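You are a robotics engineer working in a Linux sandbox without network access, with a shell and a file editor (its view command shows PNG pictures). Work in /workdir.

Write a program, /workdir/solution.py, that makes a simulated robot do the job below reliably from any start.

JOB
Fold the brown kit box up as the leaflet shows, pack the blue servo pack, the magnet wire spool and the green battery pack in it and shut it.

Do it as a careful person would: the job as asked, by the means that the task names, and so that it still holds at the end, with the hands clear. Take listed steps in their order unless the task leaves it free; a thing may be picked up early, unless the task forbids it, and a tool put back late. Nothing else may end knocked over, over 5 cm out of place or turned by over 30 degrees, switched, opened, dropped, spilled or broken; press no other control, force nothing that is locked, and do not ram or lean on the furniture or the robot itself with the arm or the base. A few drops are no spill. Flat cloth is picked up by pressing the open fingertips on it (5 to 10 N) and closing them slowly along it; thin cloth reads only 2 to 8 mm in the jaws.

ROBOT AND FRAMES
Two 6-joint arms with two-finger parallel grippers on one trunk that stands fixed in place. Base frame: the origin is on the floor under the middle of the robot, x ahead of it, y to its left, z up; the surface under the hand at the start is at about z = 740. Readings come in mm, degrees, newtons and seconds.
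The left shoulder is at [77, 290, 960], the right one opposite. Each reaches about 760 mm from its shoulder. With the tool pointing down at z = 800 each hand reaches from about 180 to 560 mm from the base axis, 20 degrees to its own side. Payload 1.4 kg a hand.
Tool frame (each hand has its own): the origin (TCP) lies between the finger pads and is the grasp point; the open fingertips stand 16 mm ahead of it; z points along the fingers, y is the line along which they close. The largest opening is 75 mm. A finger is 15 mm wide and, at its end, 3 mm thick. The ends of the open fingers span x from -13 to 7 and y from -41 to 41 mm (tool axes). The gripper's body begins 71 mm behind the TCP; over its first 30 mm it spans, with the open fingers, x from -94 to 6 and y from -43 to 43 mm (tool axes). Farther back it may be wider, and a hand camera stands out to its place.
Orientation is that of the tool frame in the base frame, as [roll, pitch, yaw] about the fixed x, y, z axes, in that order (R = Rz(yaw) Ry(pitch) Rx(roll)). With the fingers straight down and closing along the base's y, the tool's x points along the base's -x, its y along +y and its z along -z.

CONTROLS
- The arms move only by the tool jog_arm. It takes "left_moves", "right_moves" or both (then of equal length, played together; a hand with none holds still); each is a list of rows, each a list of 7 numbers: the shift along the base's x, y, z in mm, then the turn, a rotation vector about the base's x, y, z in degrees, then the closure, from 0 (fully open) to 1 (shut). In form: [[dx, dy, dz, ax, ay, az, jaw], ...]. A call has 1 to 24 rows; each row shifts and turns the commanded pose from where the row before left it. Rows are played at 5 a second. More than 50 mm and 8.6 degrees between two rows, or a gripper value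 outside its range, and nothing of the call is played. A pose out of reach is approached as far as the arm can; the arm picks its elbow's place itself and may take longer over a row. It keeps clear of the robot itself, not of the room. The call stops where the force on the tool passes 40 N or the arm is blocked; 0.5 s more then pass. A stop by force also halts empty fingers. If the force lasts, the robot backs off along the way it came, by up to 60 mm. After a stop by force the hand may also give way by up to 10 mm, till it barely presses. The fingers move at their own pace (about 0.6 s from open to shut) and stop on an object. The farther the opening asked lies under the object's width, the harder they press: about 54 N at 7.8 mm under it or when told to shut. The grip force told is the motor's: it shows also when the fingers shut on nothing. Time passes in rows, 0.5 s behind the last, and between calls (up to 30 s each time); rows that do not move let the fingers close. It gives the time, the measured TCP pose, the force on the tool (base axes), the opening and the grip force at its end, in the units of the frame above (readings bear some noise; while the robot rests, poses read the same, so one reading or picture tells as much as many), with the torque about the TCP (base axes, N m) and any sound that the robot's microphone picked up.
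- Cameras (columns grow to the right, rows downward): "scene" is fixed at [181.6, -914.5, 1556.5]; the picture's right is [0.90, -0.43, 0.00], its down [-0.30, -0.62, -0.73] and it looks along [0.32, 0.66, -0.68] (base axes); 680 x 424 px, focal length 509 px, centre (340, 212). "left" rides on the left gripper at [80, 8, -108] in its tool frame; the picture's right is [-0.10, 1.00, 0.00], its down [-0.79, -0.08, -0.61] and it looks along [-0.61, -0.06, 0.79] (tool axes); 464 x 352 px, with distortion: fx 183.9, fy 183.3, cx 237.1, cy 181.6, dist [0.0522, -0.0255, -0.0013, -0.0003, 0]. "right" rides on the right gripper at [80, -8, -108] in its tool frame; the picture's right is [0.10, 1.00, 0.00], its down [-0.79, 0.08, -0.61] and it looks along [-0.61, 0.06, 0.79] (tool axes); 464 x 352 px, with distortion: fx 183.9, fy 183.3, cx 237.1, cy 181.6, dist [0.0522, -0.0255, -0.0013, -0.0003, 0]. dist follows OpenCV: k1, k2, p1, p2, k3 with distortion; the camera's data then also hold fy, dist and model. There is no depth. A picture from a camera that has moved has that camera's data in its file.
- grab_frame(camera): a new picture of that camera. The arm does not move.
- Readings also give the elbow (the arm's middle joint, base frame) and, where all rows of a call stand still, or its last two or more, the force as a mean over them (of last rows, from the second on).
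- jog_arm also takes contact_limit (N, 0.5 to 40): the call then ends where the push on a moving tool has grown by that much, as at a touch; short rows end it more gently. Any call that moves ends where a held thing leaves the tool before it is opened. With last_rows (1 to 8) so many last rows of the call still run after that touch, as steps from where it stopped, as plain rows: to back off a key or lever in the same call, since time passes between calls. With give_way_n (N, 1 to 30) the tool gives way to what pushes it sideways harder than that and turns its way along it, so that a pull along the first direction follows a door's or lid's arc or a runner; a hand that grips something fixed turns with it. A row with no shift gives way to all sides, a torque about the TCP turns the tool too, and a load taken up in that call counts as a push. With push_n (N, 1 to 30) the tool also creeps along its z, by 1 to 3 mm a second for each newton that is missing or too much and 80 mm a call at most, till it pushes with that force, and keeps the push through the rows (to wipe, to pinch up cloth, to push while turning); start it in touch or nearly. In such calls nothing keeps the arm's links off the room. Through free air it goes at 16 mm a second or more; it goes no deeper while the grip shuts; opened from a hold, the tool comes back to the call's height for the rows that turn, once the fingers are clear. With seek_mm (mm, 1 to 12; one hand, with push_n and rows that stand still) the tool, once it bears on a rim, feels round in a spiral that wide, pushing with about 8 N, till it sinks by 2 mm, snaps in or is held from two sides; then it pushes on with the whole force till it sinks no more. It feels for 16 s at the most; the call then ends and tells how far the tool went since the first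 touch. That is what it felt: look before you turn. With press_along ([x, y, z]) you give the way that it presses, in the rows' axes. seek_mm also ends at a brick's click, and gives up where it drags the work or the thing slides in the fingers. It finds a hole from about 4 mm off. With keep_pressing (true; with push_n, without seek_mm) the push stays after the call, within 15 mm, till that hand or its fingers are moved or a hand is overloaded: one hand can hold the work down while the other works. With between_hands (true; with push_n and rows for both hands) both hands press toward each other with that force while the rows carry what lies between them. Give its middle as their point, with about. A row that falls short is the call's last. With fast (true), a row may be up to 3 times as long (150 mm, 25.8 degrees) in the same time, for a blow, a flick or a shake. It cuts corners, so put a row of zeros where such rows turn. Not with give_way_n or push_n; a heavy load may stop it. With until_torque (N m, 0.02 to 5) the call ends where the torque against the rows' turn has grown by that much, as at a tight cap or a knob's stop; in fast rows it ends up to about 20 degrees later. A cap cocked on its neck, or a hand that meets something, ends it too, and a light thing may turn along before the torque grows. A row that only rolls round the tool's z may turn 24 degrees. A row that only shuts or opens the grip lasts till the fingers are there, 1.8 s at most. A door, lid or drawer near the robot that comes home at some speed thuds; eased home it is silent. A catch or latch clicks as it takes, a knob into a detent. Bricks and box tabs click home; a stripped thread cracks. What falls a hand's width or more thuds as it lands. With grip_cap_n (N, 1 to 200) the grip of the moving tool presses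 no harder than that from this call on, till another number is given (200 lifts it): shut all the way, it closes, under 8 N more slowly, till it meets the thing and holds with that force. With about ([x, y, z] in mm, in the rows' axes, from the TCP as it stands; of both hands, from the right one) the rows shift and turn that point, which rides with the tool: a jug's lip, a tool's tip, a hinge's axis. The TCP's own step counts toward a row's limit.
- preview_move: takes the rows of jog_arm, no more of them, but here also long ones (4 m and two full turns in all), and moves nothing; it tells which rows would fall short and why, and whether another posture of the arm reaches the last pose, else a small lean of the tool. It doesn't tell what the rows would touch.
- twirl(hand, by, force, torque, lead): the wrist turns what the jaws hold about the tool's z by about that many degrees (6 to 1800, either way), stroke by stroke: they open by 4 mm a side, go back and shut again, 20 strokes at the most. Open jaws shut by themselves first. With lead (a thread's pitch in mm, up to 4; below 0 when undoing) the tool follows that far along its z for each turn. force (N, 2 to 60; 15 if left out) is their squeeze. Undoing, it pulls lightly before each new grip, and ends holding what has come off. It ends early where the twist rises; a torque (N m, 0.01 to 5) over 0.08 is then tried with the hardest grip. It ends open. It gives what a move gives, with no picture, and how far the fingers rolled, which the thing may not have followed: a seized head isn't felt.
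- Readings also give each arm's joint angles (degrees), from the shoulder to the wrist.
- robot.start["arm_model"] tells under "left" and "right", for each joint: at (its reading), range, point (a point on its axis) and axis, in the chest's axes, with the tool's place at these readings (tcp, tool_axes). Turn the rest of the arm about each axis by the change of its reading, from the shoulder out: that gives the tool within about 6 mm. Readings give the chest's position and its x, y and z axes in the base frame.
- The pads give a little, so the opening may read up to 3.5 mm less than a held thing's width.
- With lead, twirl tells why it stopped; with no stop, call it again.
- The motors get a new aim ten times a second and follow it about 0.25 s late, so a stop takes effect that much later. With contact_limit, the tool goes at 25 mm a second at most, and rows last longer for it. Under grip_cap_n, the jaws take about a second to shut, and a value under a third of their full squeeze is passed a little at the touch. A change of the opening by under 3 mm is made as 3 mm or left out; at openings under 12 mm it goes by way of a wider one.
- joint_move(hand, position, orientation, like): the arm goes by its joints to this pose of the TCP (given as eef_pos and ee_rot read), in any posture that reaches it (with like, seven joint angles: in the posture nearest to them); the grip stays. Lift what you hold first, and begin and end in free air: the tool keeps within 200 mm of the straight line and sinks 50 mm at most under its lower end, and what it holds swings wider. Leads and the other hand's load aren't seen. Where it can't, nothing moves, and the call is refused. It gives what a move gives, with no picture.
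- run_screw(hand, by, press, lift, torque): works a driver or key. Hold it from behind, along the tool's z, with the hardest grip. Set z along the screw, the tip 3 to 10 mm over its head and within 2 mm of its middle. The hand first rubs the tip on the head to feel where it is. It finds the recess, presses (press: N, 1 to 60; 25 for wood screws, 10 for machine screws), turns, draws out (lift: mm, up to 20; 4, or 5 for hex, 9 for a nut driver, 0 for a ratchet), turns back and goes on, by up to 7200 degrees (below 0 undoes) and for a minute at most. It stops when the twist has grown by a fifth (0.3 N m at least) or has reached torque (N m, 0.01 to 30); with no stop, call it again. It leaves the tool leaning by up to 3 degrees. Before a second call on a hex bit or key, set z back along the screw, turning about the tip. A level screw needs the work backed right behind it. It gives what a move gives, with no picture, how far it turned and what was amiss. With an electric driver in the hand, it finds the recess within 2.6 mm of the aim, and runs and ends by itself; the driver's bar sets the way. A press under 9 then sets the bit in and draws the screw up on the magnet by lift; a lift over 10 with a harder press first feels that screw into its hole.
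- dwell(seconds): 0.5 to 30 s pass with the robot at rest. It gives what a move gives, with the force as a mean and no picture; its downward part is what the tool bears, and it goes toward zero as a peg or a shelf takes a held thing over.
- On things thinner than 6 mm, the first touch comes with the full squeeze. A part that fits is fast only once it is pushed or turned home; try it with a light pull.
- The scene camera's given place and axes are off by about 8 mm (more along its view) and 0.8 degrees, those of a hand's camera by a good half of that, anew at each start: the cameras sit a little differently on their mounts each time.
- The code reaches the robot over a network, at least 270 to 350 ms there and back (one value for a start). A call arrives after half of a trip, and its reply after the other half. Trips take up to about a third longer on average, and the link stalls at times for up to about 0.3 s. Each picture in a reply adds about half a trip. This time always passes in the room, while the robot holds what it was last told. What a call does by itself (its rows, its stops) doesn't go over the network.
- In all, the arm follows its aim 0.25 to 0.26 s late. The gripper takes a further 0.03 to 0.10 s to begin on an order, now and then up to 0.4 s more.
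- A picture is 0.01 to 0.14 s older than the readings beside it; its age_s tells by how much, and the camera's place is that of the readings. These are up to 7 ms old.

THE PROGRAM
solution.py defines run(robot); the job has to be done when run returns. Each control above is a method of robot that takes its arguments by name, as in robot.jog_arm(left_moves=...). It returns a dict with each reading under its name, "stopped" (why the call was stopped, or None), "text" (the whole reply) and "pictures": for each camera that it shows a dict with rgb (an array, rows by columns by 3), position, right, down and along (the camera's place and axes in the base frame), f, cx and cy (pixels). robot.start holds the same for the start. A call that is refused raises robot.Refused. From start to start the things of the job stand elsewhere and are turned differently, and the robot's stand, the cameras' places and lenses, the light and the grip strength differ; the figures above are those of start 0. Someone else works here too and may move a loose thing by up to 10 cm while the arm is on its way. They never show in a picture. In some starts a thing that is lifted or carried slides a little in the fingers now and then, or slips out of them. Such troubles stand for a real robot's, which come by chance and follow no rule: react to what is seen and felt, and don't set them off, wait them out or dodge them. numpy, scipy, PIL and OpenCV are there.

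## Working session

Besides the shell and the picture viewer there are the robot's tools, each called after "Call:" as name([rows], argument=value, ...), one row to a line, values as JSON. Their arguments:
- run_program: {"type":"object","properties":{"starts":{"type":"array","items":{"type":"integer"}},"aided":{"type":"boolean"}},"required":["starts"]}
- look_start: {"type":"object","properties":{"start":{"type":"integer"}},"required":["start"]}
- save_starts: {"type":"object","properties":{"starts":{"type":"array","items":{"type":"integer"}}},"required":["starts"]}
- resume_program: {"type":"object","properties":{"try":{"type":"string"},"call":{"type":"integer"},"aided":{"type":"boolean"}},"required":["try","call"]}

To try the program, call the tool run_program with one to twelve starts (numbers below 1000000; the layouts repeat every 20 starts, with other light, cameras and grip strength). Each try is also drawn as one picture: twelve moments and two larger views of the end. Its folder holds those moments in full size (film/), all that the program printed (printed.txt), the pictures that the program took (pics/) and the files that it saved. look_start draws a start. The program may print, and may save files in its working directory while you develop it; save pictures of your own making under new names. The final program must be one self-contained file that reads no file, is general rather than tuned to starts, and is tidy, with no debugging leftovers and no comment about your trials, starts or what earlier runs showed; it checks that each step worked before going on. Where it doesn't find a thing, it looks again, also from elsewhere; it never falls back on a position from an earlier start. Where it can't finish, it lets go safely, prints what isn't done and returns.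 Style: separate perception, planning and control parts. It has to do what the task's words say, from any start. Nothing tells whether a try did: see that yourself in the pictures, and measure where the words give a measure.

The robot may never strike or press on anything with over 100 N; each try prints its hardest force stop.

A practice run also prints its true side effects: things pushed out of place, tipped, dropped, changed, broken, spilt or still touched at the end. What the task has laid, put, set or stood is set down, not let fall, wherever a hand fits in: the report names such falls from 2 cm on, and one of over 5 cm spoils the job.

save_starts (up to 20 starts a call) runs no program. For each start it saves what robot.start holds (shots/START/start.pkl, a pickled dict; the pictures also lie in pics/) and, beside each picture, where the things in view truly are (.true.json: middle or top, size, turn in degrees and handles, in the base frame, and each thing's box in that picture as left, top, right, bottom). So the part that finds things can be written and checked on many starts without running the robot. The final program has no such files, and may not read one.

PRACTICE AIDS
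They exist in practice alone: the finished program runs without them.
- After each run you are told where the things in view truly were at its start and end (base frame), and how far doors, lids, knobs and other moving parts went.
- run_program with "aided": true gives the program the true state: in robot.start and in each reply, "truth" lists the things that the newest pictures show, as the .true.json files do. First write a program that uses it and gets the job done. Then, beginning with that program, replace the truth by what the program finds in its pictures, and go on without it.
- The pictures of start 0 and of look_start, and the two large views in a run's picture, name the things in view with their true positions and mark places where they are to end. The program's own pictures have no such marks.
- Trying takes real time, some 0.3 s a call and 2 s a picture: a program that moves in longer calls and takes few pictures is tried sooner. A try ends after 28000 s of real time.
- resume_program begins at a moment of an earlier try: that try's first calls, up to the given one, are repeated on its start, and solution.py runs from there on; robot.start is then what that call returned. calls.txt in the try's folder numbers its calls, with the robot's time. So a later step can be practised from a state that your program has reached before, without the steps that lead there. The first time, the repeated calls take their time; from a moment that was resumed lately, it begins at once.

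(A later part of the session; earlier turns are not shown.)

```bash
cd /workdir; cat src/f2_hands.py
```

```text
# =====================================================================================================
# Control: strokes on the card and on the parts.  Each begins and ends with the hand in the air above them.
# =====================================================================================================

PRESS, INWARD = 17.0, 4.5
NO_CAP = 200


class Hands:
    def __init__(self, rig):
        self.rig = rig

    def press_down(self, arm, pose):
        arm.go(pose.raised(22)).move(pose.place, step=10).move(force=pose.push)
        self.rig.play()

    def withdraw(self, arm):
        arm.move(force=ZERO, torque=ZERO).shift(max(HOVER - arm.goal[2], 10) * Z)
        self.rig.play()

    def let_go(self, arm):
        """Open the jaws a little, wherever they are, and draw them up out of the work."""
        arm.take_up(None if arm.unsure else arm.command)
        arm.jaws(arm.width + 16).wait(3).shift(-20 * arm.attitude[:, 2], step=10)
        arm.shift(np.clip(HOVER + 15 - arm.goal[2], 20, 80) * Z, step=15)
        self.rig.play(grip_cap_n=NO_CAP)

    def plant(self, arm, pinch, values):
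        """Set the inner fingertip down, and again with an allowance if it comes to stand too far off its spot; by a
        low flap, the outer one is set on the table.  Gives how far inside the crease it is aimed and stands."""
        c, (start, lean, gap), aim = pinch.crease, pinch.first, pinch.inside
        wide = min(gap + CARD * sin(start) + 10, FULL_GAP)
        for attempt in range(3):
            landing = c.pose(*values, aim, lean - 2 * pinch.low, wide)
            arm.go(landing.raised(max(arm.goal[2], 12))).go(landing.raised(12)).go(landing, step=6).wait(1)
            arm.move(force=-PRESS * Z, torque=6 * pinch.low * wide * c.along, rows=3)
            self.rig.play(grip_cap_n=16)
            inside = (c.spot - arm.tip) @ c.out
            if abs(inside - pinch.inside) < 4.5 or attempt == 2:
                return aim, float(np.clip(inside, pinch.inside - 6, pinch.inside + 6))
            aim += np.clip(0.8 * (pinch.inside - inside), -12, 12)
            arm.move(force=ZERO, torque=ZERO, rows=2)

    def pinch_up(self, arm, pinch, values):
        def at(lean, gap, force=None):
            return c.pose(*values, aim, lean + slope * (1 - lean / 60), gap, force)

        rig, c = self.rig, pinch.crease
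        aim, inside = self.plant(arm, pinch, values)
        pinch, push = Pinch(c, pinch.first[0], inside), -PRESS * Z - INWARD * c.out
        _, lean, gap = pinch.first
        slope = np.degrees(np.arcsin(arm.attitude[2, 1])) * np.sign(arm.attitude[:, 1] @ c.out) - lean
        arm.move(axes=at(lean, gap).axes, force=push, torque=5.5 * pinch.low * gap * c.along, rows=1)
        arm.jaws(gap - 6).move(point=at(lean, gap).point, rows=4)
        rig.play()
        arm.move(torque=-330 * c.along, rows=1)
        for _, lean, gap in pinch.lifting:
            arm.go(at(lean, gap, push), gap=max(gap - 12, 0), rows=1)
        arm.wait(1)
        rig.play(grip_cap_n=c.light_grip)
        if pinch.bending:
            for _, lean, gap in pinch.bending:
                arm.go(at(lean, gap, -(PRESS + 4) * Z - 6.5 * c.out), gap=min(gap - 2, arm.gap), rows=1)
            arm.wait(8)
            rig.play(grip_cap_n=c.firm_grip)
        gap = min(inside + max(c.length * cos(pinch.rest), 0) + 14, FULL_GAP)
        arm.go(at(lean * 0.8, max(arm.width + 7, gap - 15), -9 * Z), torque=ZERO, rows=3)
        arm.go(at(6, gap).raised(8), rows=5).go(at(0, gap).raised(HOVER))
        rig.play(settle=True, grip_cap_n=NO_CAP)

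    def tow(self, arm, tow, values):
        rig, frame = self.rig, arm.frame
        goal = Frame(tow.goal.origin + (frame.origin - tow.start.origin) * Z, tow.goal.yaw)
        astride = tow.grip(*values, False)
        arm.go(astride.raised(HOVER)).go(astride, step=14).go(tow.grip(*values), rows=3).wait(3)
        rig.play(grip_cap_n=22)
        for share in np.linspace(0, 1, int(frame.apart(goal) / 10) + 3)[1:]:
            arm.frame = frame.toward(goal, share)
            arm.go(tow.grip(*values), rows=1)
        arm.wait(3).go(astride, rows=3).wait(1).go(astride.raised(HOVER))
        rig.play(settle=True, grip_cap_n=22)
        return goal

    def fold_ear(self, arm, ear, values, wall, start):
        """Take an ear between the fingers, turn it far past square, and bring it back.  Tells whether it stayed
        between them."""
        def at(angle, wall=86.0, gap=0.0):
            return ear.pose(*values, angle, wall, gap)

        rig, astride, angle = self.rig, ear.astride(*values, start, wall), max(float(values[1]), start)
        arm.go(astride.raised(60)).go(astride, step=14)
        arm.go(at((start + angle) / 2, 86, astride.gap / 3), rows=2).go(at(angle), rows=2).wait(3)
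        rig.play(grip_cap_n=25)
        if arm.width > CARD / 3:
            for angle in np.linspace(angle, EAR_OVERFOLD, int((EAR_OVERFOLD - angle) / 7.5) + 2)[1:]:
                arm.go(at(angle), rows=1)
            arm.wait(4)
            for angle in np.linspace(EAR_OVERFOLD, 90, 10)[1:]:
                arm.go(at(angle), rows=1)
            rig.play()
        held = arm.width > CARD / 3
        arm.go(at(angle, 85, 26), rows=2).wait(1).go(at(angle, 87, 26).raised(HOVER))
        rig.play(settle=True, grip_cap_n=NO_CAP)
        return held

    def follow(self, arm, poses, **options):
        """Pass through poses against springy card, adding to their force what it takes to keep up with them."""
        extra = ZERO
        for pose in poses:
            for _ in range(3):
                arm.go(pose, force=pose.push + extra, rows=2)
                self.rig.play(**options)
                miss = (pose.place - arm.tip) * vec(0, 1, 1)
                extra = np.clip(extra + 0.09 * miss, (0, -4, -8), (0, 3.5, 3.5))
                if norm(miss) < 8:
                    break

    def peel_front(self, arm, stroke, values):
        """Bend the flat front wall up by the inner wall's edge, far enough for that to stay off the table.  The
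        fingertip slides up to the edge as its push on the table is eased."""
        landing, touching = stroke.ready(values), stroke.pose(values, 0)
        arm.go(landing.raised(14)).go(landing, step=6).move(force=-4 * Z, rows=2)
        arm.go(touching, force=touching.push - 10 * Z, rows=4).go(touching, force=touching.push - 2 * Z, rows=8)
        self.rig.play(grip_cap_n=NO_CAP)
        for pose in stroke.path(values):
            arm.go(pose, rows=1)
        arm.wait(2).go(stroke.pose(values, 32, 20), step=12).go(stroke.pose(values, 24, 30).raised(HOVER))
        self.rig.play(settle=True)

    def raise_front(self, arm, stroke, values):
        beside = stroke.ready(values)
        arm.go(beside.raised(beside.place[2] + 20)).go(beside, step=8)
        self.follow(arm, stroke.path(values), grip_cap_n=20)
        for wall in (76, 64, 52, 40):
            arm.go(stroke.pose(values, wall, (90 - wall) / 3), rows=1)
        arm.shift(35 * Z)
        self.rig.play(settle=True, grip_cap_n=NO_CAP)

    def hook_front(self, arm, stroke, values):
        """Tells whether the inner wall was between the fingers."""
        rig, last = self.rig, stroke.astride(values)
        arm.go(stroke.ready(values)).go(last, step=10).move(gap=0, rows=3).wait(3)
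        rig.play(grip_cap_n=26)
        held = arm.width > CARD / 3
        if held:
            for pose in stroke.path(values):
                arm.go(pose, torque=-20 * pose.push[2] * X, rows=1)
            arm.wait(4)
            rig.play()
            last = stroke.pose(values, 22, 88, 42)
            arm.go(last, gap=0, torque=ZERO, rows=10)
        arm.go(last, rows=3).wait(1).go(last.backed(45), step=15)
        rig.play(settle=True, grip_cap_n=26)
        return held

    def tuck_front(self, arm, stroke, values):
        """Tells whether the tabs may have gone into their slots."""
        rig = self.rig
        arm.go(stroke.ready(values), step=12)
        self.follow(arm, stroke.path(values), grip_cap_n=30)
        arm.jaws(0).wait(3)
        rig.play()
        squeezed = 2 * CARD < arm.width < 5 * CARD
        if squeezed:
            self.press_home(arm, stroke, values)
        arm.jaws(40).move(force=ZERO, rows=2)
        for pose in stroke.parting(values):
            arm.go(pose, step=15)
        rig.play(settle=True, grip_cap_n=NO_CAP)
        return squeezed

    def press_home(self, arm, stroke, values):
        """Bear down on the ridge with the hand's heel.  The tabs click home as the jaws ease their hold."""
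        rig = self.rig
        arm.go(stroke.pressing(values, 0), rows=8)
        for force in (32, 34, 34):
            clicks = rig.clicks
            arm.go(stroke.pressing(values, force), rows=9).wait(3)
            rig.play(grip_cap_n=8)
            arm.jaws(14).wait(3)
            rig.play()
            if rig.clicks > clicks:
                return
            arm.go(stroke.pressing(values, 8), rows=4).wait(2)

    def lift_lid(self, arm, lid, values, flap):
        """Lift the lid by its flap, far enough for it to stay off the table."""
        rig, astride = self.rig, lid.lifting(values, 0, flap, False)
        arm.go(astride.raised(HOVER)).go(astride, step=14).go(lid.lifting(values, 0, flap), rows=3).wait(3)
        rig.play(grip_cap_n=18)
        for angle in range(4, 60, 4):
            arm.go(lid.lifting(values, angle, flap), rows=1)
        for angle in range(50, 19, -6):
            arm.go(lid.lifting(values, angle, flap), force=ZERO, rows=1)
        rig.play()
        arm.jaws(60).wait(3).shift(50 * Z)
        rig.play(settle=True, grip_cap_n=NO_CAP)

    def push_lid(self, arm, lid, values, start, end):
        behind = lid.pushing(values, start - 4, 12)
        arm.go(behind.backed(60)).go(behind)
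        for angle in np.linspace(start, end, int((end - start) / 5) + 2)[1:]:
            arm.go(lid.pushing(values, angle), rows=1)
        self.rig.play(grip_cap_n=NO_CAP)

    def raise_lid(self, arm, lid, values, start):
        """Push the lid from behind until the back wall is square, and let it come back."""
        self.push_lid(arm, lid, values, start, 108)
        arm.wait(2)
        for angle in range(101, 50, -7):
            arm.go(lid.pushing(values, angle), force=ZERO, rows=1)
        arm.go(lid.pushing(values, 48, 15)).go(lid.pushing(values, 48, 15).backed(70))
        self.rig.play(settle=True)

    def shut_lid(self, arm, lid, values, start, flap):
        """Push the lid over with one finger, guide its flap behind the front wall with the other, and press it home."""
        self.push_lid(arm, lid, values, start, 132)
        for pose in lid.tucking_path(values, flap):
            arm.go(pose, rows=3).wait(1)
            self.rig.play()
        arm.go(lid.pressing(values, 170), rows=4).go(lid.pressing(values, 180, -3 * Z), rows=4).wait(2)
        self.rig.play()
        arm.move(force=Y - 8 * Z).wait(3)
        self.rig.play()
        arm.move(force=ZERO).shift(12 * Z).shift(70 * Z)
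        self.rig.play(settle=True)

    def pick_up(self, arm, part, pose, span):
        """Tells whether the part is in the jaws; the arm's frame is the part's."""
        rig, sink = self.rig, (pose.gap - span) / 2 * abs(pose.axes[2, 1])
        arm.go(pose.raised(40)).go(pose, step=10).wait(1)
        rig.play()
        if arm.tip[2] < pose.place[2] + 11:
            arm.jaws(0).shift(-sink * Z, rows=4).wait(3)
            rig.play(grip_cap_n=45)
        if not span - 6 < arm.width < span + 4 or arm.gap:
            arm.jaws(pose.gap).wait(3).go(pose.raised(HOVER))
            rig.play(settle=True)
            return False
        arm.load = (part.outline()[0] - pose.place) @ pose.axes + pose.point
        arm.shift(20 * Z, step=10)
        rig.play()
        return True

    def set_down(self, arm, pose):
        arm.go(pose.raised(max(arm.goal[2], 18))).go(pose.raised(18), step=18).go(pose, step=6).move(force=-2.5 * Z).wait(2)
        self.rig.play()
        arm.load = NOTHING
        arm.move(force=ZERO).wait(3).go(pose.raised(HOVER + 10), step=18)
        self.rig.play(settle=True)
```

```bash
cd /workdir; cat src/g_job.py
```

```text
# =====================================================================================================
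# The job
# =====================================================================================================

SIDES = [Crease(name + " side", 84 * way * X, way * X, 49.5, 45, 164, 84, firm_grip=26) for name, way in (("far", 1), ("near", -1))]
WINGS = [Crease(name + " wing", vec(79.5 * way, -208, 0), way * X, 41.5, 18, 176, 84) for name, way in (("far", 1), ("near", -1))]
FLAP = Crease("flap", vec(0, -262.7, 0), -Y, 40, 35, 88, 37, steep=90)
FRONT = Crease("front wall", vec(0, 71.2, 0), Y, 50, 25, 90, 85)
EARS = [Ear("far back ear", 1, -1), Ear("near back ear", -1, -1), Ear("far front ear", 1, 1), Ear("near front ear", -1, 1)]
FRONT_FOLDS = "front wall", "wall top", "inner wall"
ROLLING = Peeling(0, 0), Raising(15, 3), Hooking(46, 5), Tucking(22, 64)
LIFTING, RAISING, SHUTTING = LidLifting(), LidRaising(), LidShutting()
EAR_HOLD, LID_HOLD = Hold((-180, 135), (40, 28), 16), Hold((16,), (35, 12), 13)
FRONT_HOLD, TUCK_HOLD = Hold((-30,), (25, 12), 20), Hold((-180,), (40, 28), 16)

# How the folds may come out, as angle and doubt.
ROLLED = {"front wall": (90, 0), "wall top": (86, 0), "inner wall": (93, 0), "far side": (89.5, 0), "near side": (89.5, 0),
          "far front ear": (90, 0), "near front ear": (90, 0)}
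CURLED = {"front wall": (24, 14), "wall top": (5, 8), "inner wall": (58, 16)}
UNROLLED = {"front wall": (45, 18), "wall top": (35, 16), "inner wall": (60, 16), "far side": (85, 4), "near side": (85, 4),
            "far front ear": (88, 8), "near front ear": (88, 8)}
SHUT = {"back wall": (90, 1), "lid": (87, 5), "flap": (90, 0), "far wing": (90, 0), "near wing": (90, 0)}
SPRUNG = {"back wall": (50, 12), "lid": (45, 12), "flap": (52, 8)}

SURVEY = [((400, 190, 140), -60, (-8, 8)), ((470, 90, 125), 10, (-22, 10)), ((350, 110, 130), -115, (5, -12))]
SEARCH = [((330, 170, 225), -15, (0, 0)), ((430, 90, 225), 0, (-15, 5)), ((350, 130, 225), -100, (0, 0)), ((330, 260, 215), 45, (0, 0))]


class Job:
    def __init__(self, robot):
        self.watch = Watch(robot)
        self.rig = Rig(robot, self.watch.chains)
        self.hands = Hands(self.rig)
        self.resting, self.holding = set(), set()
        self.carried = None

    # ----- getting about -----

    def site(self, box=False, without=None):
        return Site(self.watch.chains, self.watch.frame, self.watch.slabs(box, without))

    def travel(self, arm, pose):
        self.resting.discard(arm)
        self.rig.travel(arm, pose, self.watch.slabs(without=self.carried and self.carried[0].part))

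    def rest(self, *arms):
        for arm in arms:
            if arm in self.holding:
                self.holding.remove(arm)
                self.hands.withdraw(arm)
            if arm not in self.resting:
                position, axes = REST[arm.hand]
                self.travel(arm, Pose(position - TABLE_Z * Z, axes, ZERO, FULL_GAP).moved(BASE, arm.frame))
                self.resting.add(arm)

    def take(self, hand):
        """An arm to work with; the other one makes way unless it is holding the box."""
        arm, other = self.rig[hand], self.rig[other_hand(hand)]
        if other not in self.holding:
            self.rest(other)
        arm.frame = self.watch.frame
        return arm

    # ----- looking -----

    def go_to_lookout(self, arm, place, yaw, tilt):
        """The place is given for the left hand."""
        side, arm.frame = vec(1, 1 if arm.hand == "left" else -1, 1), BASE
        self.travel(arm, Pose(place * side, tool_axes(side[1] * yaw, vec(*tilt, 0) * side), ZERO, FULL_GAP))

    def survey(self):
        watch, start = self.watch, self.rig.robot.start["pictures"]
        for attempt in range(3):
            self.rest(*self.rig.arms.values())
            scene, pictures = [Picture(start["scene"]), watch.grab("scene")], {}
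            for hand in HANDS:
                arm = self.take(hand)
                pictures[hand] = [Picture(start[hand])] * (attempt == 0) + [watch.grab(hand)]
                for place, yaw, tilt in SURVEY:
                    self.go_to_lookout(arm, place + attempt * vec(-25, -20, 25), yaw, tilt)
                    pictures[hand].append(watch.grab(hand))
            found = watch.survey(scene, pictures)
            for arm in self.rig.arms.values():
                arm.take_up(arm.command)
            if found:
                return
        raise Failed("the blank was not found")

    def glance(self, arm, panels=()):
        frame = self.watch.see_box(arm.hand)
        arm.frame = frame or arm.frame
        return frame is not None and self.watch.sure_of(panels)

    def inspect(self, arm, panels=()):
        """Look at the box and these folds from the places that promise to tell the most."""
        watch, numbers = self.watch, panel_numbers(*panels)
        spot = Shape(watch.angles).rim_points()[np.isin(RIMS.panel, numbers or [0])].mean(0)
        arm.frame, frame = watch.frame, watch.frame

        def doubt(pose):
            seen = watch.foresee(arm.hand, *pose.tool(frame))
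            way = np.abs(arm.chain.joints(*pose.tool(frame)) - arm.q).max()
            return seen.doubts[numbers].sum() + seen.doubt_at(spot) + way / 60

        poses = viewpoints(self.site(box=True), arm.hand, spot, self.rig[other_hand(arm.hand)].balls)
        found = False
        for pose in sorted(poses, key=doubt)[:4]:
            self.travel(arm, pose.moved(frame, arm.frame))
            found |= self.glance(arm)
            if found and watch.sure_of(panels):
                break
        if not found:
            raise Failed("the box was lost from view")

    def look(self, arm, panels=()):
        if not self.glance(arm, panels):
            self.inspect(arm, panels)

    def search(self, part):
        """Look all over the table for a part."""
        for hand in HANDS:
            arm = self.take(hand)
            for lookout in SEARCH:
                self.go_to_lookout(arm, *lookout)
                self.glance(arm)
                if self.watch.see_parts(hand, [part]):
                    return
        raise Failed("the %s was not found" % part.name)

    def approach(self, step, hover=None, panels=(), hands=None, avoid=(), box=False):
        """Plan a step and bring a hand above it; plan anew if the box turns out to lie elsewhere."""
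        for holder in self.holding:
            hands, avoid = [other_hand(holder.hand)], holder.outlines
        for _ in range(4):
            planned = self.watch.frame
            stance = choose(self.site(box), step, hands, avoid)
            if stance.room < LEAST_ROOM:
                raise Stopped("there is no room for the hand")
            arm, pose = self.take(stance.hand), hover(stance.values) if hover else step.poses(*stance.values)[0]
            self.travel(arm, pose)
            if not self.glance(arm, panels):
                self.inspect(arm, panels)
                self.travel(arm, pose)
                self.glance(arm)
            if planned.apart(self.watch.frame) < 25:
                return arm, stance.values
        raise Failed("the box doesn't stay in its place")

    # ----- placing and holding the box -----

    def make_room(self, steps, later=()):
        """Slide the box by one of its standing walls to where these steps can be done."""
        watch = self.watch
        walls = [c for c in (*SIDES, FRONT) if watch.angle(c.panel) > 30] or [FLAP] * int(watch.angle(FLAP.panel) > 30)
        for _ in range(4 if walls else 0):
            goal = choose_station(self.site(), Shape(watch.angles).rim_points()[RIMS.crease == 0][::3], steps, later)
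            if goal is None:
                return
            self.rest(*self.holding)
            kinds = tuple((c, watch.angle(c.panel), facing) for c in walls for facing in (0, 180))
            for share in (1, 0.5, 0.25):
                tow = Tow(kinds, watch.frame, watch.frame.toward(goal, share))
                if choose(self.site(), tow).room > 0:
                    break
            arm, values = self.approach(tow)
            if tow.start.apart(watch.frame) < 25:
                watch.disturb(values[0][0].panel, 6)
                watch.drift, watch.frame = 10, self.hands.tow(arm, tow, values)
                self.look(arm)

    def steady(self, hold, step, later=()):
        """See to it that one hand presses the box down, clear of where the other one has to work."""
        for holder in self.holding:
            free = choose(self.site(), step, [other_hand(holder.hand)], holder.outlines)
            if free.hand in step.hands and free.room > min(choose(self.site(), step).room - 4, FAIR_ROOM):
                return
        self.rest(*self.holding)
        plans = []
        for hand in step.hands:
            first, *others = [choose(self.site(), due, [hand]) for due in (step, *later) if hand in due.hands]
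            others = [stance for stance in others if stance.room > FAIR_ROOM]
            balls = np.vstack([stance.balls for stance in (first, *others)])
            room = min(first.room, choose(self.site(box=True), hold, [other_hand(hand)], balls).room)
            plans.append((min(room, 16) + 4 * len(others), other_hand(hand), balls))
        _, hand, balls = max(plans, key=lambda plan: plan[0])
        arm, values = self.approach(hold, hands=[hand], avoid=balls, box=True)
        self.holding.add(arm)
        self.hands.press_down(arm, hold.poses(*values)[1])

    # ----- folding -----

    def crease(self, c, later=()):
        watch, arm = self.watch, None
        for _ in range(12):
            if watch.angle(c.panel) >= c.enough:
                return
            self.rest(*self.holding)
            self.make_room([c], later)
            keep = arm and choose(self.site(), c, [arm.hand]).room > FAIR_ROOM
            arm, values = self.approach(c, hands=[arm.hand] if keep else None)
            start = max(watch.angle(c.panel), 0)
            pinch = Pinch(c, start)
            watch.expect({c.panel: (max(pinch.rest - 10, start), 22)})
            for ear in EARS:
                if ear.wall == c.panel:
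                    watch.disturb(ear.panel, 12 if pinch.bending else 3)
            self.hands.pinch_up(arm, pinch, values)
            self.look(arm, [c.panel])
        if watch.angle(c.panel) < c.enough - 6:
            raise Failed("the %s is not folded" % c.panel)

    def fold_sides(self):
        """The handier side comes first, as the blank can then be slid by it.  If both are out of reach, the
        lid's flap is raised to serve for that."""
        rooms = {c.panel: choose(self.site(), c).room for c in (*SIDES, FLAP)}
        first, second = sorted(SIDES, key=lambda c: -rooms[c.panel])
        if rooms[first.panel] < min(rooms[FLAP.panel], 6):
            self.crease(FLAP)
        self.crease(first, [second])
        self.crease(second, EARS)

    def fold_ear(self, ear, later):
        watch = self.watch
        for _ in range(3):
            if watch.angle(ear.panel) >= EAR_ENOUGH:
                return
            self.make_room([ear], later)
            self.steady(EAR_HOLD, ear, later[:1])
            start = watch.angle(ear.panel)
            arm, values = self.approach(ear, lambda values: ear.astride(*values, start).raised(HOVER), [ear.panel, ear.wall])
            start, wall = watch.angle(ear.panel), watch.angle(ear.wall)
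            watch.expect({ear.panel: (start, 6), ear.wall: (wall - 4, 9)}, {ear.panel: (60, 18), ear.wall: (wall, 5)})
            if self.hands.fold_ear(arm, ear, values, wall, start):
                watch.expect({ear.panel: (85, 6), ear.wall: (wall, 4)})
            self.look(arm, [ear.panel])
        if watch.angle(ear.panel) < EAR_ENOUGH - 10:
            raise Failed("the %s is not folded" % ear.panel)

    def fold_ears(self):
        for number, ear in enumerate(EARS):
            self.fold_ear(ear, EARS[number + 1:])

    def front_stroke(self):
        wall, top, inner = map(self.watch.angle, FRONT_FOLDS)
        return front_stroke(max(wall, 0), top + inner)

    def work_front(self, arm, stroke, values):
        watch, hands = self.watch, self.hands
        unchanged = {name: (watch.angle(name), 5) for name in FRONT_FOLDS}
        if isinstance(stroke, Peeling):
            watch.expect({**unchanged, "front wall": (12, 9)})
            hands.peel_front(arm, stroke, values)
        elif isinstance(stroke, Raising):
            watch.expect({**unchanged, "front wall": (42, 14)})
            hands.raise_front(arm, stroke, values)
        elif isinstance(stroke, Hooking):
            watch.expect(unchanged, CURLED)
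            if hands.hook_front(arm, stroke, values):
                watch.expect(CURLED)
        else:
            watch.expect(UNROLLED)
            if hands.tuck_front(arm, stroke, values):
                watch.expect(UNROLLED, ROLLED)

    def roll_over(self):
        for _ in range(16):
            if sum(map(self.watch.angle, FRONT_FOLDS)) > 260:
                return
            self.make_room(ROLLING)
            planned = self.front_stroke()
            if isinstance(planned, Hooking):
                self.rest(*self.holding)
            elif isinstance(planned, Tucking):
                self.steady(TUCK_HOLD, planned)
            else:
                self.steady(FRONT_HOLD, planned, [ROLLING[1]])
            arm, values = self.approach(planned, panels=["front wall"])
            stroke = self.front_stroke()
            if type(stroke) is type(planned):
                self.work_front(arm, stroke, values)
                self.look(arm, ["front wall"])
        raise Failed("the front wall's tabs are not in their slots")

    def fold_lid(self):
        self.crease(FLAP, WINGS)
        first, second = sorted(WINGS, key=lambda c: -choose(self.site(), c).room)
        self.crease(first, [second])
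        self.crease(second, [LIFTING, RAISING])

    def lid_angle(self):
        return self.watch.angle("back wall") + self.watch.angle("lid")

    def approach_lid(self, lid):
        return self.approach(lid, lambda values: lid.pushing(values, max(self.lid_angle(), 14), 15).backed(70), ["back wall", "lid"])

    def raise_back_wall(self):
        watch = self.watch
        for _ in range(5):
            if self.lid_angle() > 33:
                return self.make_room([SHUTTING])
            self.make_room([LIFTING, RAISING] if self.lid_angle() < 11 else [RAISING], [SHUTTING])
            self.steady(LID_HOLD, RAISING, [LIFTING])
            if self.lid_angle() < 11:
                arm, values = self.approach(LIFTING, panels=["flap"])
                watch.expect({"back wall": (15, 9), "lid": (4, 4), "flap": (watch.angle("flap"), 4)})
                self.hands.lift_lid(arm, LIFTING, values, watch.angle("flap"))
            else:
                arm, values = self.approach_lid(RAISING)
                start = self.lid_angle()
                watch.expect({"back wall": (35, 10), "lid": (5, 5)})
                self.hands.raise_lid(arm, RAISING, values, start)
            self.look(arm, ["back wall", "lid"])
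        raise Failed("the back wall is not raised")

    # ----- packing and shutting -----

    def pack(self, part):
        watch = self.watch
        self.rest(*self.holding)
        for attempt in range(8):
            if watch.place_of(part) is None:
                self.search(part)
            place = watch.packed.get(part)
            if place and (part.like(place, part.berth).apart(part.berth) < 45 or attempt > 3):
                return
            source = watch.place_of(part)
            carry, stance = plan_carry(self.site(True, part), part, source, watch.frame.carrying(part.berth))
            if stance.room < LEAST_ROOM:
                continue
            arm, taking = self.take(stance.hand), carry.taking(*stance.values)
            arm.frame = source
            self.travel(arm, taking.backed(45).raised(HOVER))
            seen = watch.see_parts(arm.hand, {part, *watch.places}).get(part)
            if seen is None:
                watch.note_part(part, None)
            elif source.apart(part.like(seen, source)) < 30:
                arm.frame = part.like(seen, source)
                self.carried = carry, arm.frame, taking
                if self.hands.pick_up(arm, part, taking, part.span(stance.values[0][0])):
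                    self.deliver(arm, carry, stance.values)
                self.carried = None
        raise Failed("the %s is not in the box" % part.name)

    def deliver(self, arm, carry, values):
        watch, setting = self.watch, carry.setting(*values)
        berth, arm.frame = watch.frame.relative(carry.target), carry.target
        self.travel(arm, setting.raised(HOVER))
        if norm(berth.origin) < 70:
            self.look(arm)
            arm.frame = arm.frame.carrying(berth)
            if arm.frame.apart(carry.target) > 15:
                self.travel(arm, setting.raised(HOVER))
        self.hands.set_down(arm, setting)
        watch.note_part(carry.part, arm.frame.carrying(carry.arrival(*values)))
        watch.see_parts(arm.hand, [carry.part])

    def shut(self):
        watch = self.watch
        for _ in range(4):
            self.make_room([SHUTTING])
            arm, values = self.approach_lid(SHUTTING)
            start, flap = self.lid_angle(), watch.angle("flap")
            watch.expect(SPRUNG, SHUT)
            self.hands.shut_lid(arm, SHUTTING, values, start, flap)
            self.look(arm, ["lid"])
            if self.lid_angle() > 172:
                return
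        raise Failed("the lid doesn't stay shut")

    # ----- the whole -----

    def let_go(self):
        """Put back what is carried, and take the hands off the work.  Gives the arms that were at it."""
        busy = sorted(set(self.rig.arms.values()) - self.resting, key=lambda arm: (arm in self.holding, arm.hand))
        self.holding.clear()
        for arm in busy:
            if len(arm.load):
                carry, arm.frame, taking = self.carried
                if arm.width > min(carry.part.size) - 6:
                    self.travel(arm, taking.raised(HOVER))
                    self.hands.set_down(arm, taking)
                arm.load, self.carried = NOTHING, None
                self.watch.note_part(carry.part, None)
                self.watch.see_parts(arm.hand, [carry.part])
            self.hands.let_go(arm)
        return busy

    def persist(self, step, *arguments):
        """Do a step; after a stop, let go, look at the box afresh and go on from how it is."""
        for attempt in range(4):
            try:
                if attempt:
                    busy = self.let_go()
                    if busy and self.watch.clutter:
                        self.watch.drift = 20
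                        self.inspect(busy[0], self.watch.loose_panels())
                return step(*arguments)
            except Stopped as stop:
                trouble = stop
        raise Failed(trouble)

    def steps(self):
        return [("finding the things", self.survey), ("raising the sides", self.fold_sides), ("folding in the ears", self.fold_ears),
                ("rolling the front wall over", self.roll_over), ("folding the lid's flap and wings", self.fold_lid),
                ("raising the back wall", self.raise_back_wall), *[("packing the " + part.name, self.pack, part) for part in PARTS],
                ("shutting the lid", self.shut)]


def run(robot):
    job = Job(robot)
    steps = job.steps()
    try:
        while steps:
            job.persist(*steps[0][1:])
            steps.pop(0)
    except Failed as trouble:
        print("Not done: %s.  Cause: %s." % (", ".join(step[0] for step in steps), trouble))
    try:
        if steps:
            job.let_go()
        job.rest(*job.rig.arms.values())
    except Stopped as stop:
        print("The hands are not back at rest: %s." % stop)
```

```bash
cd /workdir; cat src/e2_steps.py
```

```text
# =====================================================================================================
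# Planning: the poses of the steps, in the box frame
# =====================================================================================================

@dataclass(frozen=True)
class Crease(Step):
    """A crease that is folded from the flat.  spot is its middle, out points along the flap.  Card springs back,
    so once it rests above steep it is bent to overfold, and has to come to rest at enough."""
    panel: str
    spot: np.ndarray
    out: np.ndarray
    length: float
    half_span: float
    overfold: float
    enough: float
    steep: float = 34.0
    light_grip: float = 11.0
    firm_grip: float = 16.0

    @property
    def ranges(self):
        return (-self.half_span, 0, self.half_span, 1), (-28, 0, 28, 7)

    @property
    def along(self):
        return np.cross(Z, self.out)

    def radial(self, angle):
        return self.out * cos(angle) + Z * sin(angle)

    def normal(self, angle):
        return Z * cos(angle) - self.out * sin(angle)

    def pose(self, facing, slide, roll, inside, lean, gap, force=None):
        """The jaws across the crease, the inner fingertip on the card, the hand leant the way that the flap folds."""
        axes = turn(self.out, roll) @ tool_axes(heading(self.along) + facing)
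        place = self.spot - inside * self.out + scaled(self.along, slide) + CARD * Z
        return Pose(place, turn(-self.along, lean) @ axes, finger_point(axes, -self.out, gap), gap, force)

    def poses(self, *values):
        inside = FULL_GAP - 8 - self.length
        return [self.pose(*values, inside, 0, FULL_GAP).raised(HOVER), self.pose(*values, inside, 0, FULL_GAP, -24 * Z - 6 * self.out),
                self.pose(*values, 10, 40, 50, -22 * Z - 6 * self.out), self.pose(*values, inside + 10, 47, 25, -14 * Z)]


PAD_REACH = 40.0    # how far up a finger the edge of a flap may lie


def planting(c, start):
    """How far inside a crease the fingertip is planted, for the jaws to span a flap that stands at this angle."""
    rise = c.length * sin(start)
    span = np.sqrt((FULL_GAP - 8) ** 2 - rise ** 2 + min(rise, PAD_REACH) ** 2)
    return min(span - max(c.length * cos(start), 0) - CARD * sin(start), c.length)


def lifting_path(c, inside, start, steep):
    """Angles, leans and openings that lift a flap between a planted fingertip and the other finger's pad, with its
    edge sticking to the pad, until the hand can lean no farther or the flap stands steep to the jaws."""
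    angle = np.arange(start, 170.0)
    x, z = inside + c.length * cos(angle), c.length * sin(angle)
    held = min(z[0], PAD_REACH)
    gap = np.sqrt(np.maximum(x * x + z * z - held ** 2, 1))
    lean = np.degrees(np.arctan2(z, x) - np.arctan2(held, gap))
    count = max(np.argmax((lean > 45) | (angle - lean > steep) | (angle > c.overfold)), 1)
    return angle[:count], lean[:count], gap[:count]


def bending_path(c, inside, start, first_lean):
    """The same for pushing a steep flap over by closing the jaws."""
    angle = np.linspace(start, c.overfold, 40)
    lean = np.interp(angle, (start, (start + c.overfold) / 2), (first_lean, 42))
    between = angle - lean
    on_pad = inside * cos(lean) + c.length * cos(between) + CARD * sin(between)
    on_tip = (inside * sin(angle) + CARD) / np.maximum(sin(between), 0.3)
    return angle, lean, np.minimum.accumulate(np.where(between < 90, on_pad, on_tip))


def in_rows(path, pace):
    """A path's values at even steps of so many degrees or mm."""
    _, leans, gaps = path
    way = np.cumsum(np.maximum(np.diff(leans, prepend=leans[0]), -np.diff(gaps, prepend=gaps[0]))) / pace
    return [[np.interp(step, way, values) for values in path] for step in np.linspace(0, way[-1], int(way[-1]) + 2)[1:]]


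class Pinch:
    """One stroke on a flap that stands at the angle start.  A fingertip is planted inside the crease, and the other
    finger lifts the flap's edge as the jaws close and the hand leans; a flap that is steep enough is then pushed
    right over.  Its paths list angle, lean and opening."""

    def __init__(self, c, start, inside=None):
        self.crease, self.low, bend = c, start < 22, start > c.steep
        self.inside = inside or (12 if start < 8 else planting(c, start))
        lifting = lifting_path(c, self.inside, start, 55 if bend else 70)
        self.first, self.lifting = [path[0] for path in lifting], in_rows(lifting, 7)
        self.bending = in_rows(bending_path(c, self.inside, *self.lifting[-1][:2]), 4) if bend else []
        self.rest = max(sprung_back((self.lifting + self.bending)[-1][0]), start)


def sprung_back(angle):
    """Where a crease comes to rest after it was bent to an angle."""
    return 0.6 * (angle - 13)


EAR_OVERFOLD, EAR_ENOUGH = 166.0, 83.0


@dataclass(frozen=True)
class Ear(Step):
    """An ear of a standing side wall; side and end tell at which corner of the box."""
    panel: str
    side: int
    end: int
    kinds, ranges = (90, -90), ((0, 0, 45, 10),)

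    @property
    def wall(self):
        return PANELS[self.panel].parent

    @property
    def hands(self):
        return ("left",) if self.end > 0 else ("right",)

    def pose(self, facing, head_start, angle, wall=86.0, gap=0.0):
        """The ear between the fingers.  The hand may begin turned ahead of the ear, to spare its wrist."""
        sense = self.side * self.end
        tilt = turn(self.side * Y, 90 - wall)
        away = self.end * facing > 0
        place = vec(0, self.end * 71.2, 29) + apply(turn(Z, sense * angle), self.end * (42 if away else 50) * Y)
        axes = tool_axes(facing + sense * np.maximum(min(angle, 158), head_start))
        return Pose(vec(self.side * 84, 0, 0) + apply(tilt, place), tilt @ axes, FINGERTIP, gap)

    def astride(self, facing, head_start, start, wall=86.0):
        """The open fingers on both sides of an ear that stands at the angle start."""
        pose = self.pose(facing, head_start, start, 88, 32 + 0.45 * np.max(head_start - start, initial=0))
        pose.place = self.pose(facing, head_start, start, wall).place + self.side * 2 * X
        return pose

    def poses(self, *values):
        return [self.astride(*values, 0).raised(HOVER)] + [self.pose(*values, angle) for angle in (0, 45, 75, 105, 135, EAR_OVERFOLD)]


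HOOKED = 48.0    # with so much curl, the inner wall can be pressed down from above


def radial(angle):
    """Along a panel at the front that stands at this angle."""
    return vec(0, cos(angle), sin(angle))


@dataclass(frozen=True)
class Front(Step):
    """A stroke on the front wall, which rests at the angle wall, and on the inner wall; curl is the sum of the two
    folds between them.  A lean above 0 takes the hand's top out of the box."""
    wall: float
    curl: float
    ranges = (-10, 0, 10, 4), (-20, 0, 20, 10)

    @staticmethod
    def corner(wall):
        return vec(0, 74.5, CARD / 2) + 49.2 * radial(wall)

    @classmethod
    def edge(cls, wall, curl):
        return cls.corner(wall) + 6.6 * radial(wall + 0.3 * curl) + 45.7 * radial(wall + curl)

    @staticmethod
    def hand(values, tip, side, lean, gap, force=None):
        """With the tip of its finger on this side along y at a place; for side 0, with the middle between the tips."""
        facing, slide, roll = values
        axes = turn(Y, roll) @ tool_axes(facing)
        return Pose(tip + scaled(X, slide), turn(-X, lean) @ axes, finger_point(axes, side * Y, gap), gap, force)

    def ready(self, values):
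        """Just short of the card."""
        raise NotImplementedError

    def path(self, values):
        raise NotImplementedError

    def hover(self, values):
        return self.ready(values).raised(max(self.edge(self.wall, self.curl)[2] + 30, HOVER))

    def poses(self, *values):
        path = self.path(values)
        return [self.hover(values), self.ready(values), *path[::-(len(path) // 3 + 1)]]


class Peeling(Front):
    """The outer finger's pad lifts the inner wall's edge off the table by friction."""

    def pose(self, values, wall, clear=0.0):
        tip = (self.edge(wall, wall / 2) - CARD / 2 * Z) * vec(1, 1, 0.85) + clear * Y
        return self.hand(values, tip, 1, 8, 30, -np.interp(wall, (20, 30, 46), (10, 5, 2)) * Y * (clear == 0))

    def ready(self, values):
        return self.pose(values, 0, 10)

    def path(self, values):
        return [self.pose(values, wall) for wall in range(4, 50, 4)]


class Raising(Front):
    """The shut fingers push the wall square: a straight one near its edge, a hooked one at its corner."""

    def pose(self, values, wall, clear=0.0):
        if self.curl > HOOKED:
            end, angle, push = self.corner(wall), wall, np.interp(wall, (20, 86), (3, 7.5))
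        else:
            end, angle, push = self.edge(wall, self.curl + 8), wall + self.curl + 8, 2.8
        slope = max(angle, 68)
        tip = end - min(12, end[2] - 3) * radial(slope) + 4.3 * radial(slope - 90) + clear * Y
        force = push * radial(angle + 90) - 2.5 * ramp(angle, 65, 20) * radial(angle)
        return self.hand(values, tip, 0, 42, 0, force * (clear == 0))

    def ready(self, values):
        return self.pose(values, self.wall - 6 * (self.curl < HOOKED), 20)

    def path(self, values):
        return [self.pose(values, wall) for wall in np.linspace(self.wall + 9, 90, 8)]


class Hooking(Front):
    """The inner wall is gripped, and turned far inward while the front wall is laid on the table."""

    def pose(self, values, wall, angle, gap=0.0, force=None):
        tip = self.edge(wall, angle - wall) - 21 * radial(angle) - 6 * cos(values[0]) * X
        return self.hand(values, tip, 0, np.clip(90 - angle, -46, 44), gap, force)

    def astride(self, values):
        return self.pose(values, self.wall, self.wall + self.curl, 42)

    def ready(self, values):
        return self.astride(values).backed(40)

    def path(self, values):
        steps = (self.wall, min(self.wall, 12), 2), (self.wall + self.curl, 85, 136), (0, 6, 10)
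        rows = zip(*[np.interp(np.linspace(0, 1, 22), (0, 0.4, 1), column) for column in steps])
        return [self.pose(values, wall, angle, 0, -press * Z) for wall, angle, press in rows]


class Tucking(Front):
    """The inner fingertip presses the hooked inner wall over the ears and down against them, while the outer finger
    backs the front wall.  The fingers work near one end, so that the hand's heel can then press the other end home."""
    ranges = (-4, 0, 4, 4), (-15, 0, 15, 10)
    # the angles of inner and front wall, the tip's way from the edge, lean, opening, force inward and downward
    course = vec((135, 60, 13, 42, 52, 1, 1), (158, 66, 13, 42, 49, 1.5, 2.8), (175, 73, 13, 40, 44, 2, 3.6),
                 (191, 80, 13, 28, 40, 2.5, 4.2), (211, 85, 12, 14, 37, 1.6, 6.5), (234, 88, 10, 3, 30, 1, 5),
                 (252, 90, 9, 0, 22, 1, 4), (270, 90, 9, 0, 9, 1, 4))

    def hand(self, values, tip, *others):
        return super().hand(values, tip - 52 * cos(values[0]) * X, *others)

    def pose(self, values, angle, clear=0.0):
        wall, inset, lean, gap, inward, downward = (np.interp(angle, self.course[:, 0], column) for column in self.course.T[1:])
        wall = max(min(wall, angle - self.curl), self.wall)
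        tip = self.edge(wall, angle - wall) - inset * radial(angle) - (CARD / 2 + clear) * radial(angle + 90)
        return self.hand(values, tip, -1, lean, max(gap, 54 * (clear > 0)), -(inward * Y + downward * Z) * (clear == 0))

    def ready(self, values):
        return self.pose(values, self.wall + self.curl, 18)

    def path(self, values):
        return [self.pose(values, angle) for angle in np.arange(270, min(self.wall + self.curl, 200), -11)[::-1]]

    def pressing(self, values, force):
        facing, slide, roll = values
        pose = self.hand((facing, slide, 22 * cos(facing) + 0 * roll), vec(0, 71.5, 20), 0, 0, 0)
        return Pose(pose.place + apply(pose.axes, HEEL - FINGERTIP), pose.axes, HEEL, 0, -force * Z)

    def parting(self, values):
        return [self.hand(values, vec(0, 74, 22), 0, 0, 70), self.hand(values, vec(0, 82, 95), 0, 12, 70)]

    def poses(self, *values):
        return [*super().poses(*values), self.pressing(values, 32), self.parting(values)[-1]]


def front_stroke(wall, curl):
    """What is to be done next to a front wall that rests so."""
    if curl > HOOKED:
        return Tucking(wall, curl) if wall > np.interp(curl, (72, 85), (12, 38)) else Raising(wall, curl)
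    if wall + curl > 34:
        return Hooking(wall, curl)
    return Raising(wall, curl) if Front.edge(wall, max(curl, 0))[2] > 13 else Peeling(wall, curl)


class Lid(Step):
    """The back wall and the lid.  angle is the sum of their folds; the back wall stops at a right angle."""
    hands, ranges = ("right",), ((-35, 0, 35, 4),)

    @staticmethod
    def radial(angle):
        return vec(0, -cos(angle), sin(angle))

    @staticmethod
    def normal(angle):
        return vec(0, sin(angle), cos(angle))

    def corner(self, angle):
        wall = min(max(angle - 8, 0.8 * angle), 90)
        return vec(0, -74.5, CARD / 2) + 49.2 * self.radial(wall) + 139 * self.radial(angle)

    def lifting(self, values, angle, flap, shut=True):
        """The creased flap between the jaws.  The hand stays upright until the flap is, too."""
        facing, slide = values
        width = 24 * max(cos(angle + flap), 0)
        place = self.corner(angle) + 16 * self.radial(angle + flap) - width / 2 * Y + scaled(X, slide)
        force = (1.0 * self.normal(angle) + 3.0 * self.radial(angle)) * (angle > 0)
        return Pose(place, turn(-X, np.clip(angle + flap - 90, 0, 24)) @ tool_axes(facing), FINGERTIP, 0 if shut else width + 28, force)

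    def pushing(self, values, angle, clear=0.0):
        """The lid's front corner between the open jaws, with the hind finger on its outside."""
        facing, slide = values
        lean, overlap, gap = (np.interp(angle, (52, 110, 156), steps) for steps in ((-38, -30, -16), (25, 25, 48), (75, 75, 68)))
        axes = turn(-X, lean) @ tool_axes(facing)
        place = self.corner(angle) - overlap * self.radial(max(angle, 52)) - (CARD / 2 + clear) * self.normal(max(angle, 52))
        return Pose(place + scaled(X, slide), axes, finger_point(axes, -Y, gap), gap, 1.5 * self.normal(angle) * (clear == 0))

    def tucking(self, values, angle, flap, down, lift, force):
        """The fore finger on the flap, this far down from its crease, and the hind finger by lift above the lid."""
        facing, slide = values
        corner = self.corner(angle)
        fore = corner + down * self.radial(angle + flap) - CARD / 2 * self.normal(angle + flap)
        span = fore - (corner - 44 * self.radial(angle) - (CARD / 2 + lift) * self.normal(angle))
        axes = turn(-X, np.degrees(np.arctan2(-span[2], span[1]))) @ tool_axes(facing)
        return Pose(fore + scaled(X, slide), axes, finger_point(axes, Y, norm(span)), norm(span), force)

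    def tucking_path(self, values, flap):
        """From a flap that rests at this angle to one that has its edge behind the front wall."""
        return [self.tucking(values, angle, bend, down, lift, vec(0, -push, -press)) for angle, bend, down, lift, push, press in (
            (134, flap, 29, 0, 0, 1), (140, flap + 12, 30, 5, 0, 1.5), (146, (flap + 105) / 2, 31, 5, 1, 1.5), (152, 88, 32, 4, 1.5, 1.5),
            (156, 98, 33, 2, 2, 1), (159, 102, 33, 0, 2, 1), (162, 104, 28, -2, 2, 2), (166, 102, 20, -3, 1.5, 2))]

    def pressing(self, values, angle, force=ZERO):
        facing, slide = values
        axes = turn(X, 8) @ tool_axes(facing)
        place = self.corner(angle) - 40 * self.radial(angle) - CARD / 2 * self.normal(angle)
        return Pose(place + scaled(X, slide), axes, finger_point(axes, -Y, 60), 60, 2 * self.normal(angle) + force)


class LidLifting(Lid):
    def poses(self, *values):
        return [self.lifting(values, 0, 47, False).raised(HOVER), self.lifting(values, 0, 47), self.lifting(values, 56, 47)]


class LidRaising(Lid):
    def poses(self, *values):
        return [self.pushing(values, 20, 15).backed(60), self.pushing(values, 20, 15), self.pushing(values, 108)]


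class LidShutting(Lid):
    def poses(self, *values):
        return [self.pushing(values, 42, 15).backed(60), self.pushing(values, 42, 15), self.pushing(values, 110),
                self.tucking(values, 159, 100, 33, 0, -2 * Y), self.pressing(values, 180)]


@dataclass(frozen=True)
class Hold(Step):
    """The shut fingers press the card down, within spread of a spot; the kind tells the spot's y."""
    kinds: tuple = field()
    spread: tuple
    force: float

    @property
    def ranges(self):
        return [(-s, 0, s, 3) for s in self.spread] + [(-170, 0, 170, 1), (-28, 0, 28, 4), (-28, 0, 28, 4)]

    def poses(self, spot, x, y, yaw, lean_x, lean_y):
        pose = Pose(scaled(X, x) + scaled(Y, spot + y) + CARD * Z, tool_axes(yaw, scaled(X, lean_x) + scaled(Y, lean_y)),
                    FINGERTIP, 0, -self.force * Z)
        return [pose.raised(HOVER), pose]


@dataclass(frozen=True)
class Tow(Step):
    """A standing flap is pinched, and the box slid from one frame to another.  The kind tells the flap's crease,
    its angle, and which way the hand faces."""
    kinds: tuple = field()
    start: Frame
    goal: Frame
    ranges = (-25, 0, 25, 3), (-25, 0, 25, 5)

    def grip(self, kind, slide, lean, shut=True):
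        c, angle, facing = kind
        height = max(c.length * sin(angle) - 18, 12)
        face, edge = height * cos(angle) / sin(angle), c.length * cos(angle)
        place = c.spot + (face + edge) / 2 * c.out + scaled(c.along, slide) + height * Z
        return Pose(place, tool_axes(heading(c.along) + facing) @ turn(Y, lean), FINGERTIP, 0 if shut else abs(edge - face) + 32)

    def poses(self, *values):
        astride = self.grip(*values, False)
        arrived = astride.moved(self.goal, self.start)
        return [astride.raised(HOVER), astride, arrived, arrived.raised(HOVER)]


@dataclass(frozen=True)
class Carry(Step):
    """A part is taken from one frame and set down near another, with a margin round it; the kind tells how the jaws
    are turned to it at either.  The hand leans about the line of closing, and at first a little across it."""
    part: Part
    source: Frame
    target: Frame
    leeway: tuple
    margin: float
    kinds: tuple = field()

    @property
    def ranges(self):
        along, across, turning = self.leeway
        spin = (-180, 0, 180, 0) if self.part.round else (-6, 0, 6, 3)
        return (-25, 0, 52, 8), (-7, 0, 7, 8), spin, (-along, 0, along, 6), (-across, 0, across, 6), (-turning, 0, turning, 4)

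    def grip(self, place, yaw, lean, cross, gap):
        ahead = apply(turn(Z, yaw), -X)
        axes = turn(ahead, cross) @ tool_axes(yaw) @ turn(Y, -lean)
        tips = place - scaled(ahead, 8 * np.tan(np.radians(lean - 25))) + scaled(Z, 4 + gap / 2 * np.abs(sin(cross)))
        return Pose(tips, axes, FINGERTIP, gap)

    def taking(self, kind, lean, cross, spin, *_):
        """In the source's frame."""
        return self.grip(ZERO, kind[0] + spin, lean, cross, min(self.part.span(kind[0]) + 24, FULL_GAP))

    def setting(self, kind, lean, _cross, _spin, x, y, yaw):
        """In the target's frame."""
        place = scaled(X, x) + scaled(Y, y)
        pose = self.grip(place, kind[1] + yaw, lean, 0 * lean, self.part.span(kind[0]) + 9)
        foot, out = self.part.outline()
        pose.load = place[..., None, :] + apply(turn(Z, yaw + kind[1] - kind[0])[..., None, :, :], foot + self.margin * out) + 10 * Z
        return pose

    def arrival(self, kind, *values):
        """The part's frame in the target's when it has been set down."""
        *_, x, y, yaw = values
        return Frame(vec(x, y, 0), float(yaw) + kind[1] - kind[0])

    def poses(self, *values):
        taking, setting = self.taking(*values).moved(self.source, self.target), self.setting(*values)
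        return [taking.raised(HOVER), taking, setting.raised(HOVER + 8), setting]


def plan_carry(site, part, source, berth):
    """The carry that takes a part to its berth, and its stance.  A part that is too far off or ill turned for that
    is first brought nearer."""
    def rated(carry, hands=None):
        return carry, choose(Site(site.chains, carry.target, site.slabs), carry, hands)

    across = ((0, 0), (0, 180)) if part.round else ((0, 0), (0, 180), (180, 0), (180, 180))
    direct = rated(Carry(part, source, berth, (4, 4, 60 if part.round else 6), 0, across))
    if direct[1].room > 6:
        return direct
    options = [direct]
    if room_to_slabs(site.slabs, berth.to_base(part.outline()[0] + 10 * Z)) < -4:
        middle = berth.carrying(part.berth.relative(Frame(CARD * Z, 0)))
        options.append(rated(Carry(part, source, middle, (48, 34, 90), 2, across)))
    for hand in HANDS:
        way = (source.origin - SHOULDER[hand]) * vec(1, 1, 0)
        nearer = Frame(source.origin - way * (1 - min(460 / norm(way), 0.9)), source.yaw)
        for facings in ((0, 180), (90, 270))[:2 - part.round]:
            options.append(rated(Carry(part, source, nearer, (60, 60, 60), 18, tuple((f, f) for f in facings)), [hand]))
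    return max(options, key=lambda option: min(option[1].room, 16) - 9 * (option[0].kinds[0][0] == 90))
```

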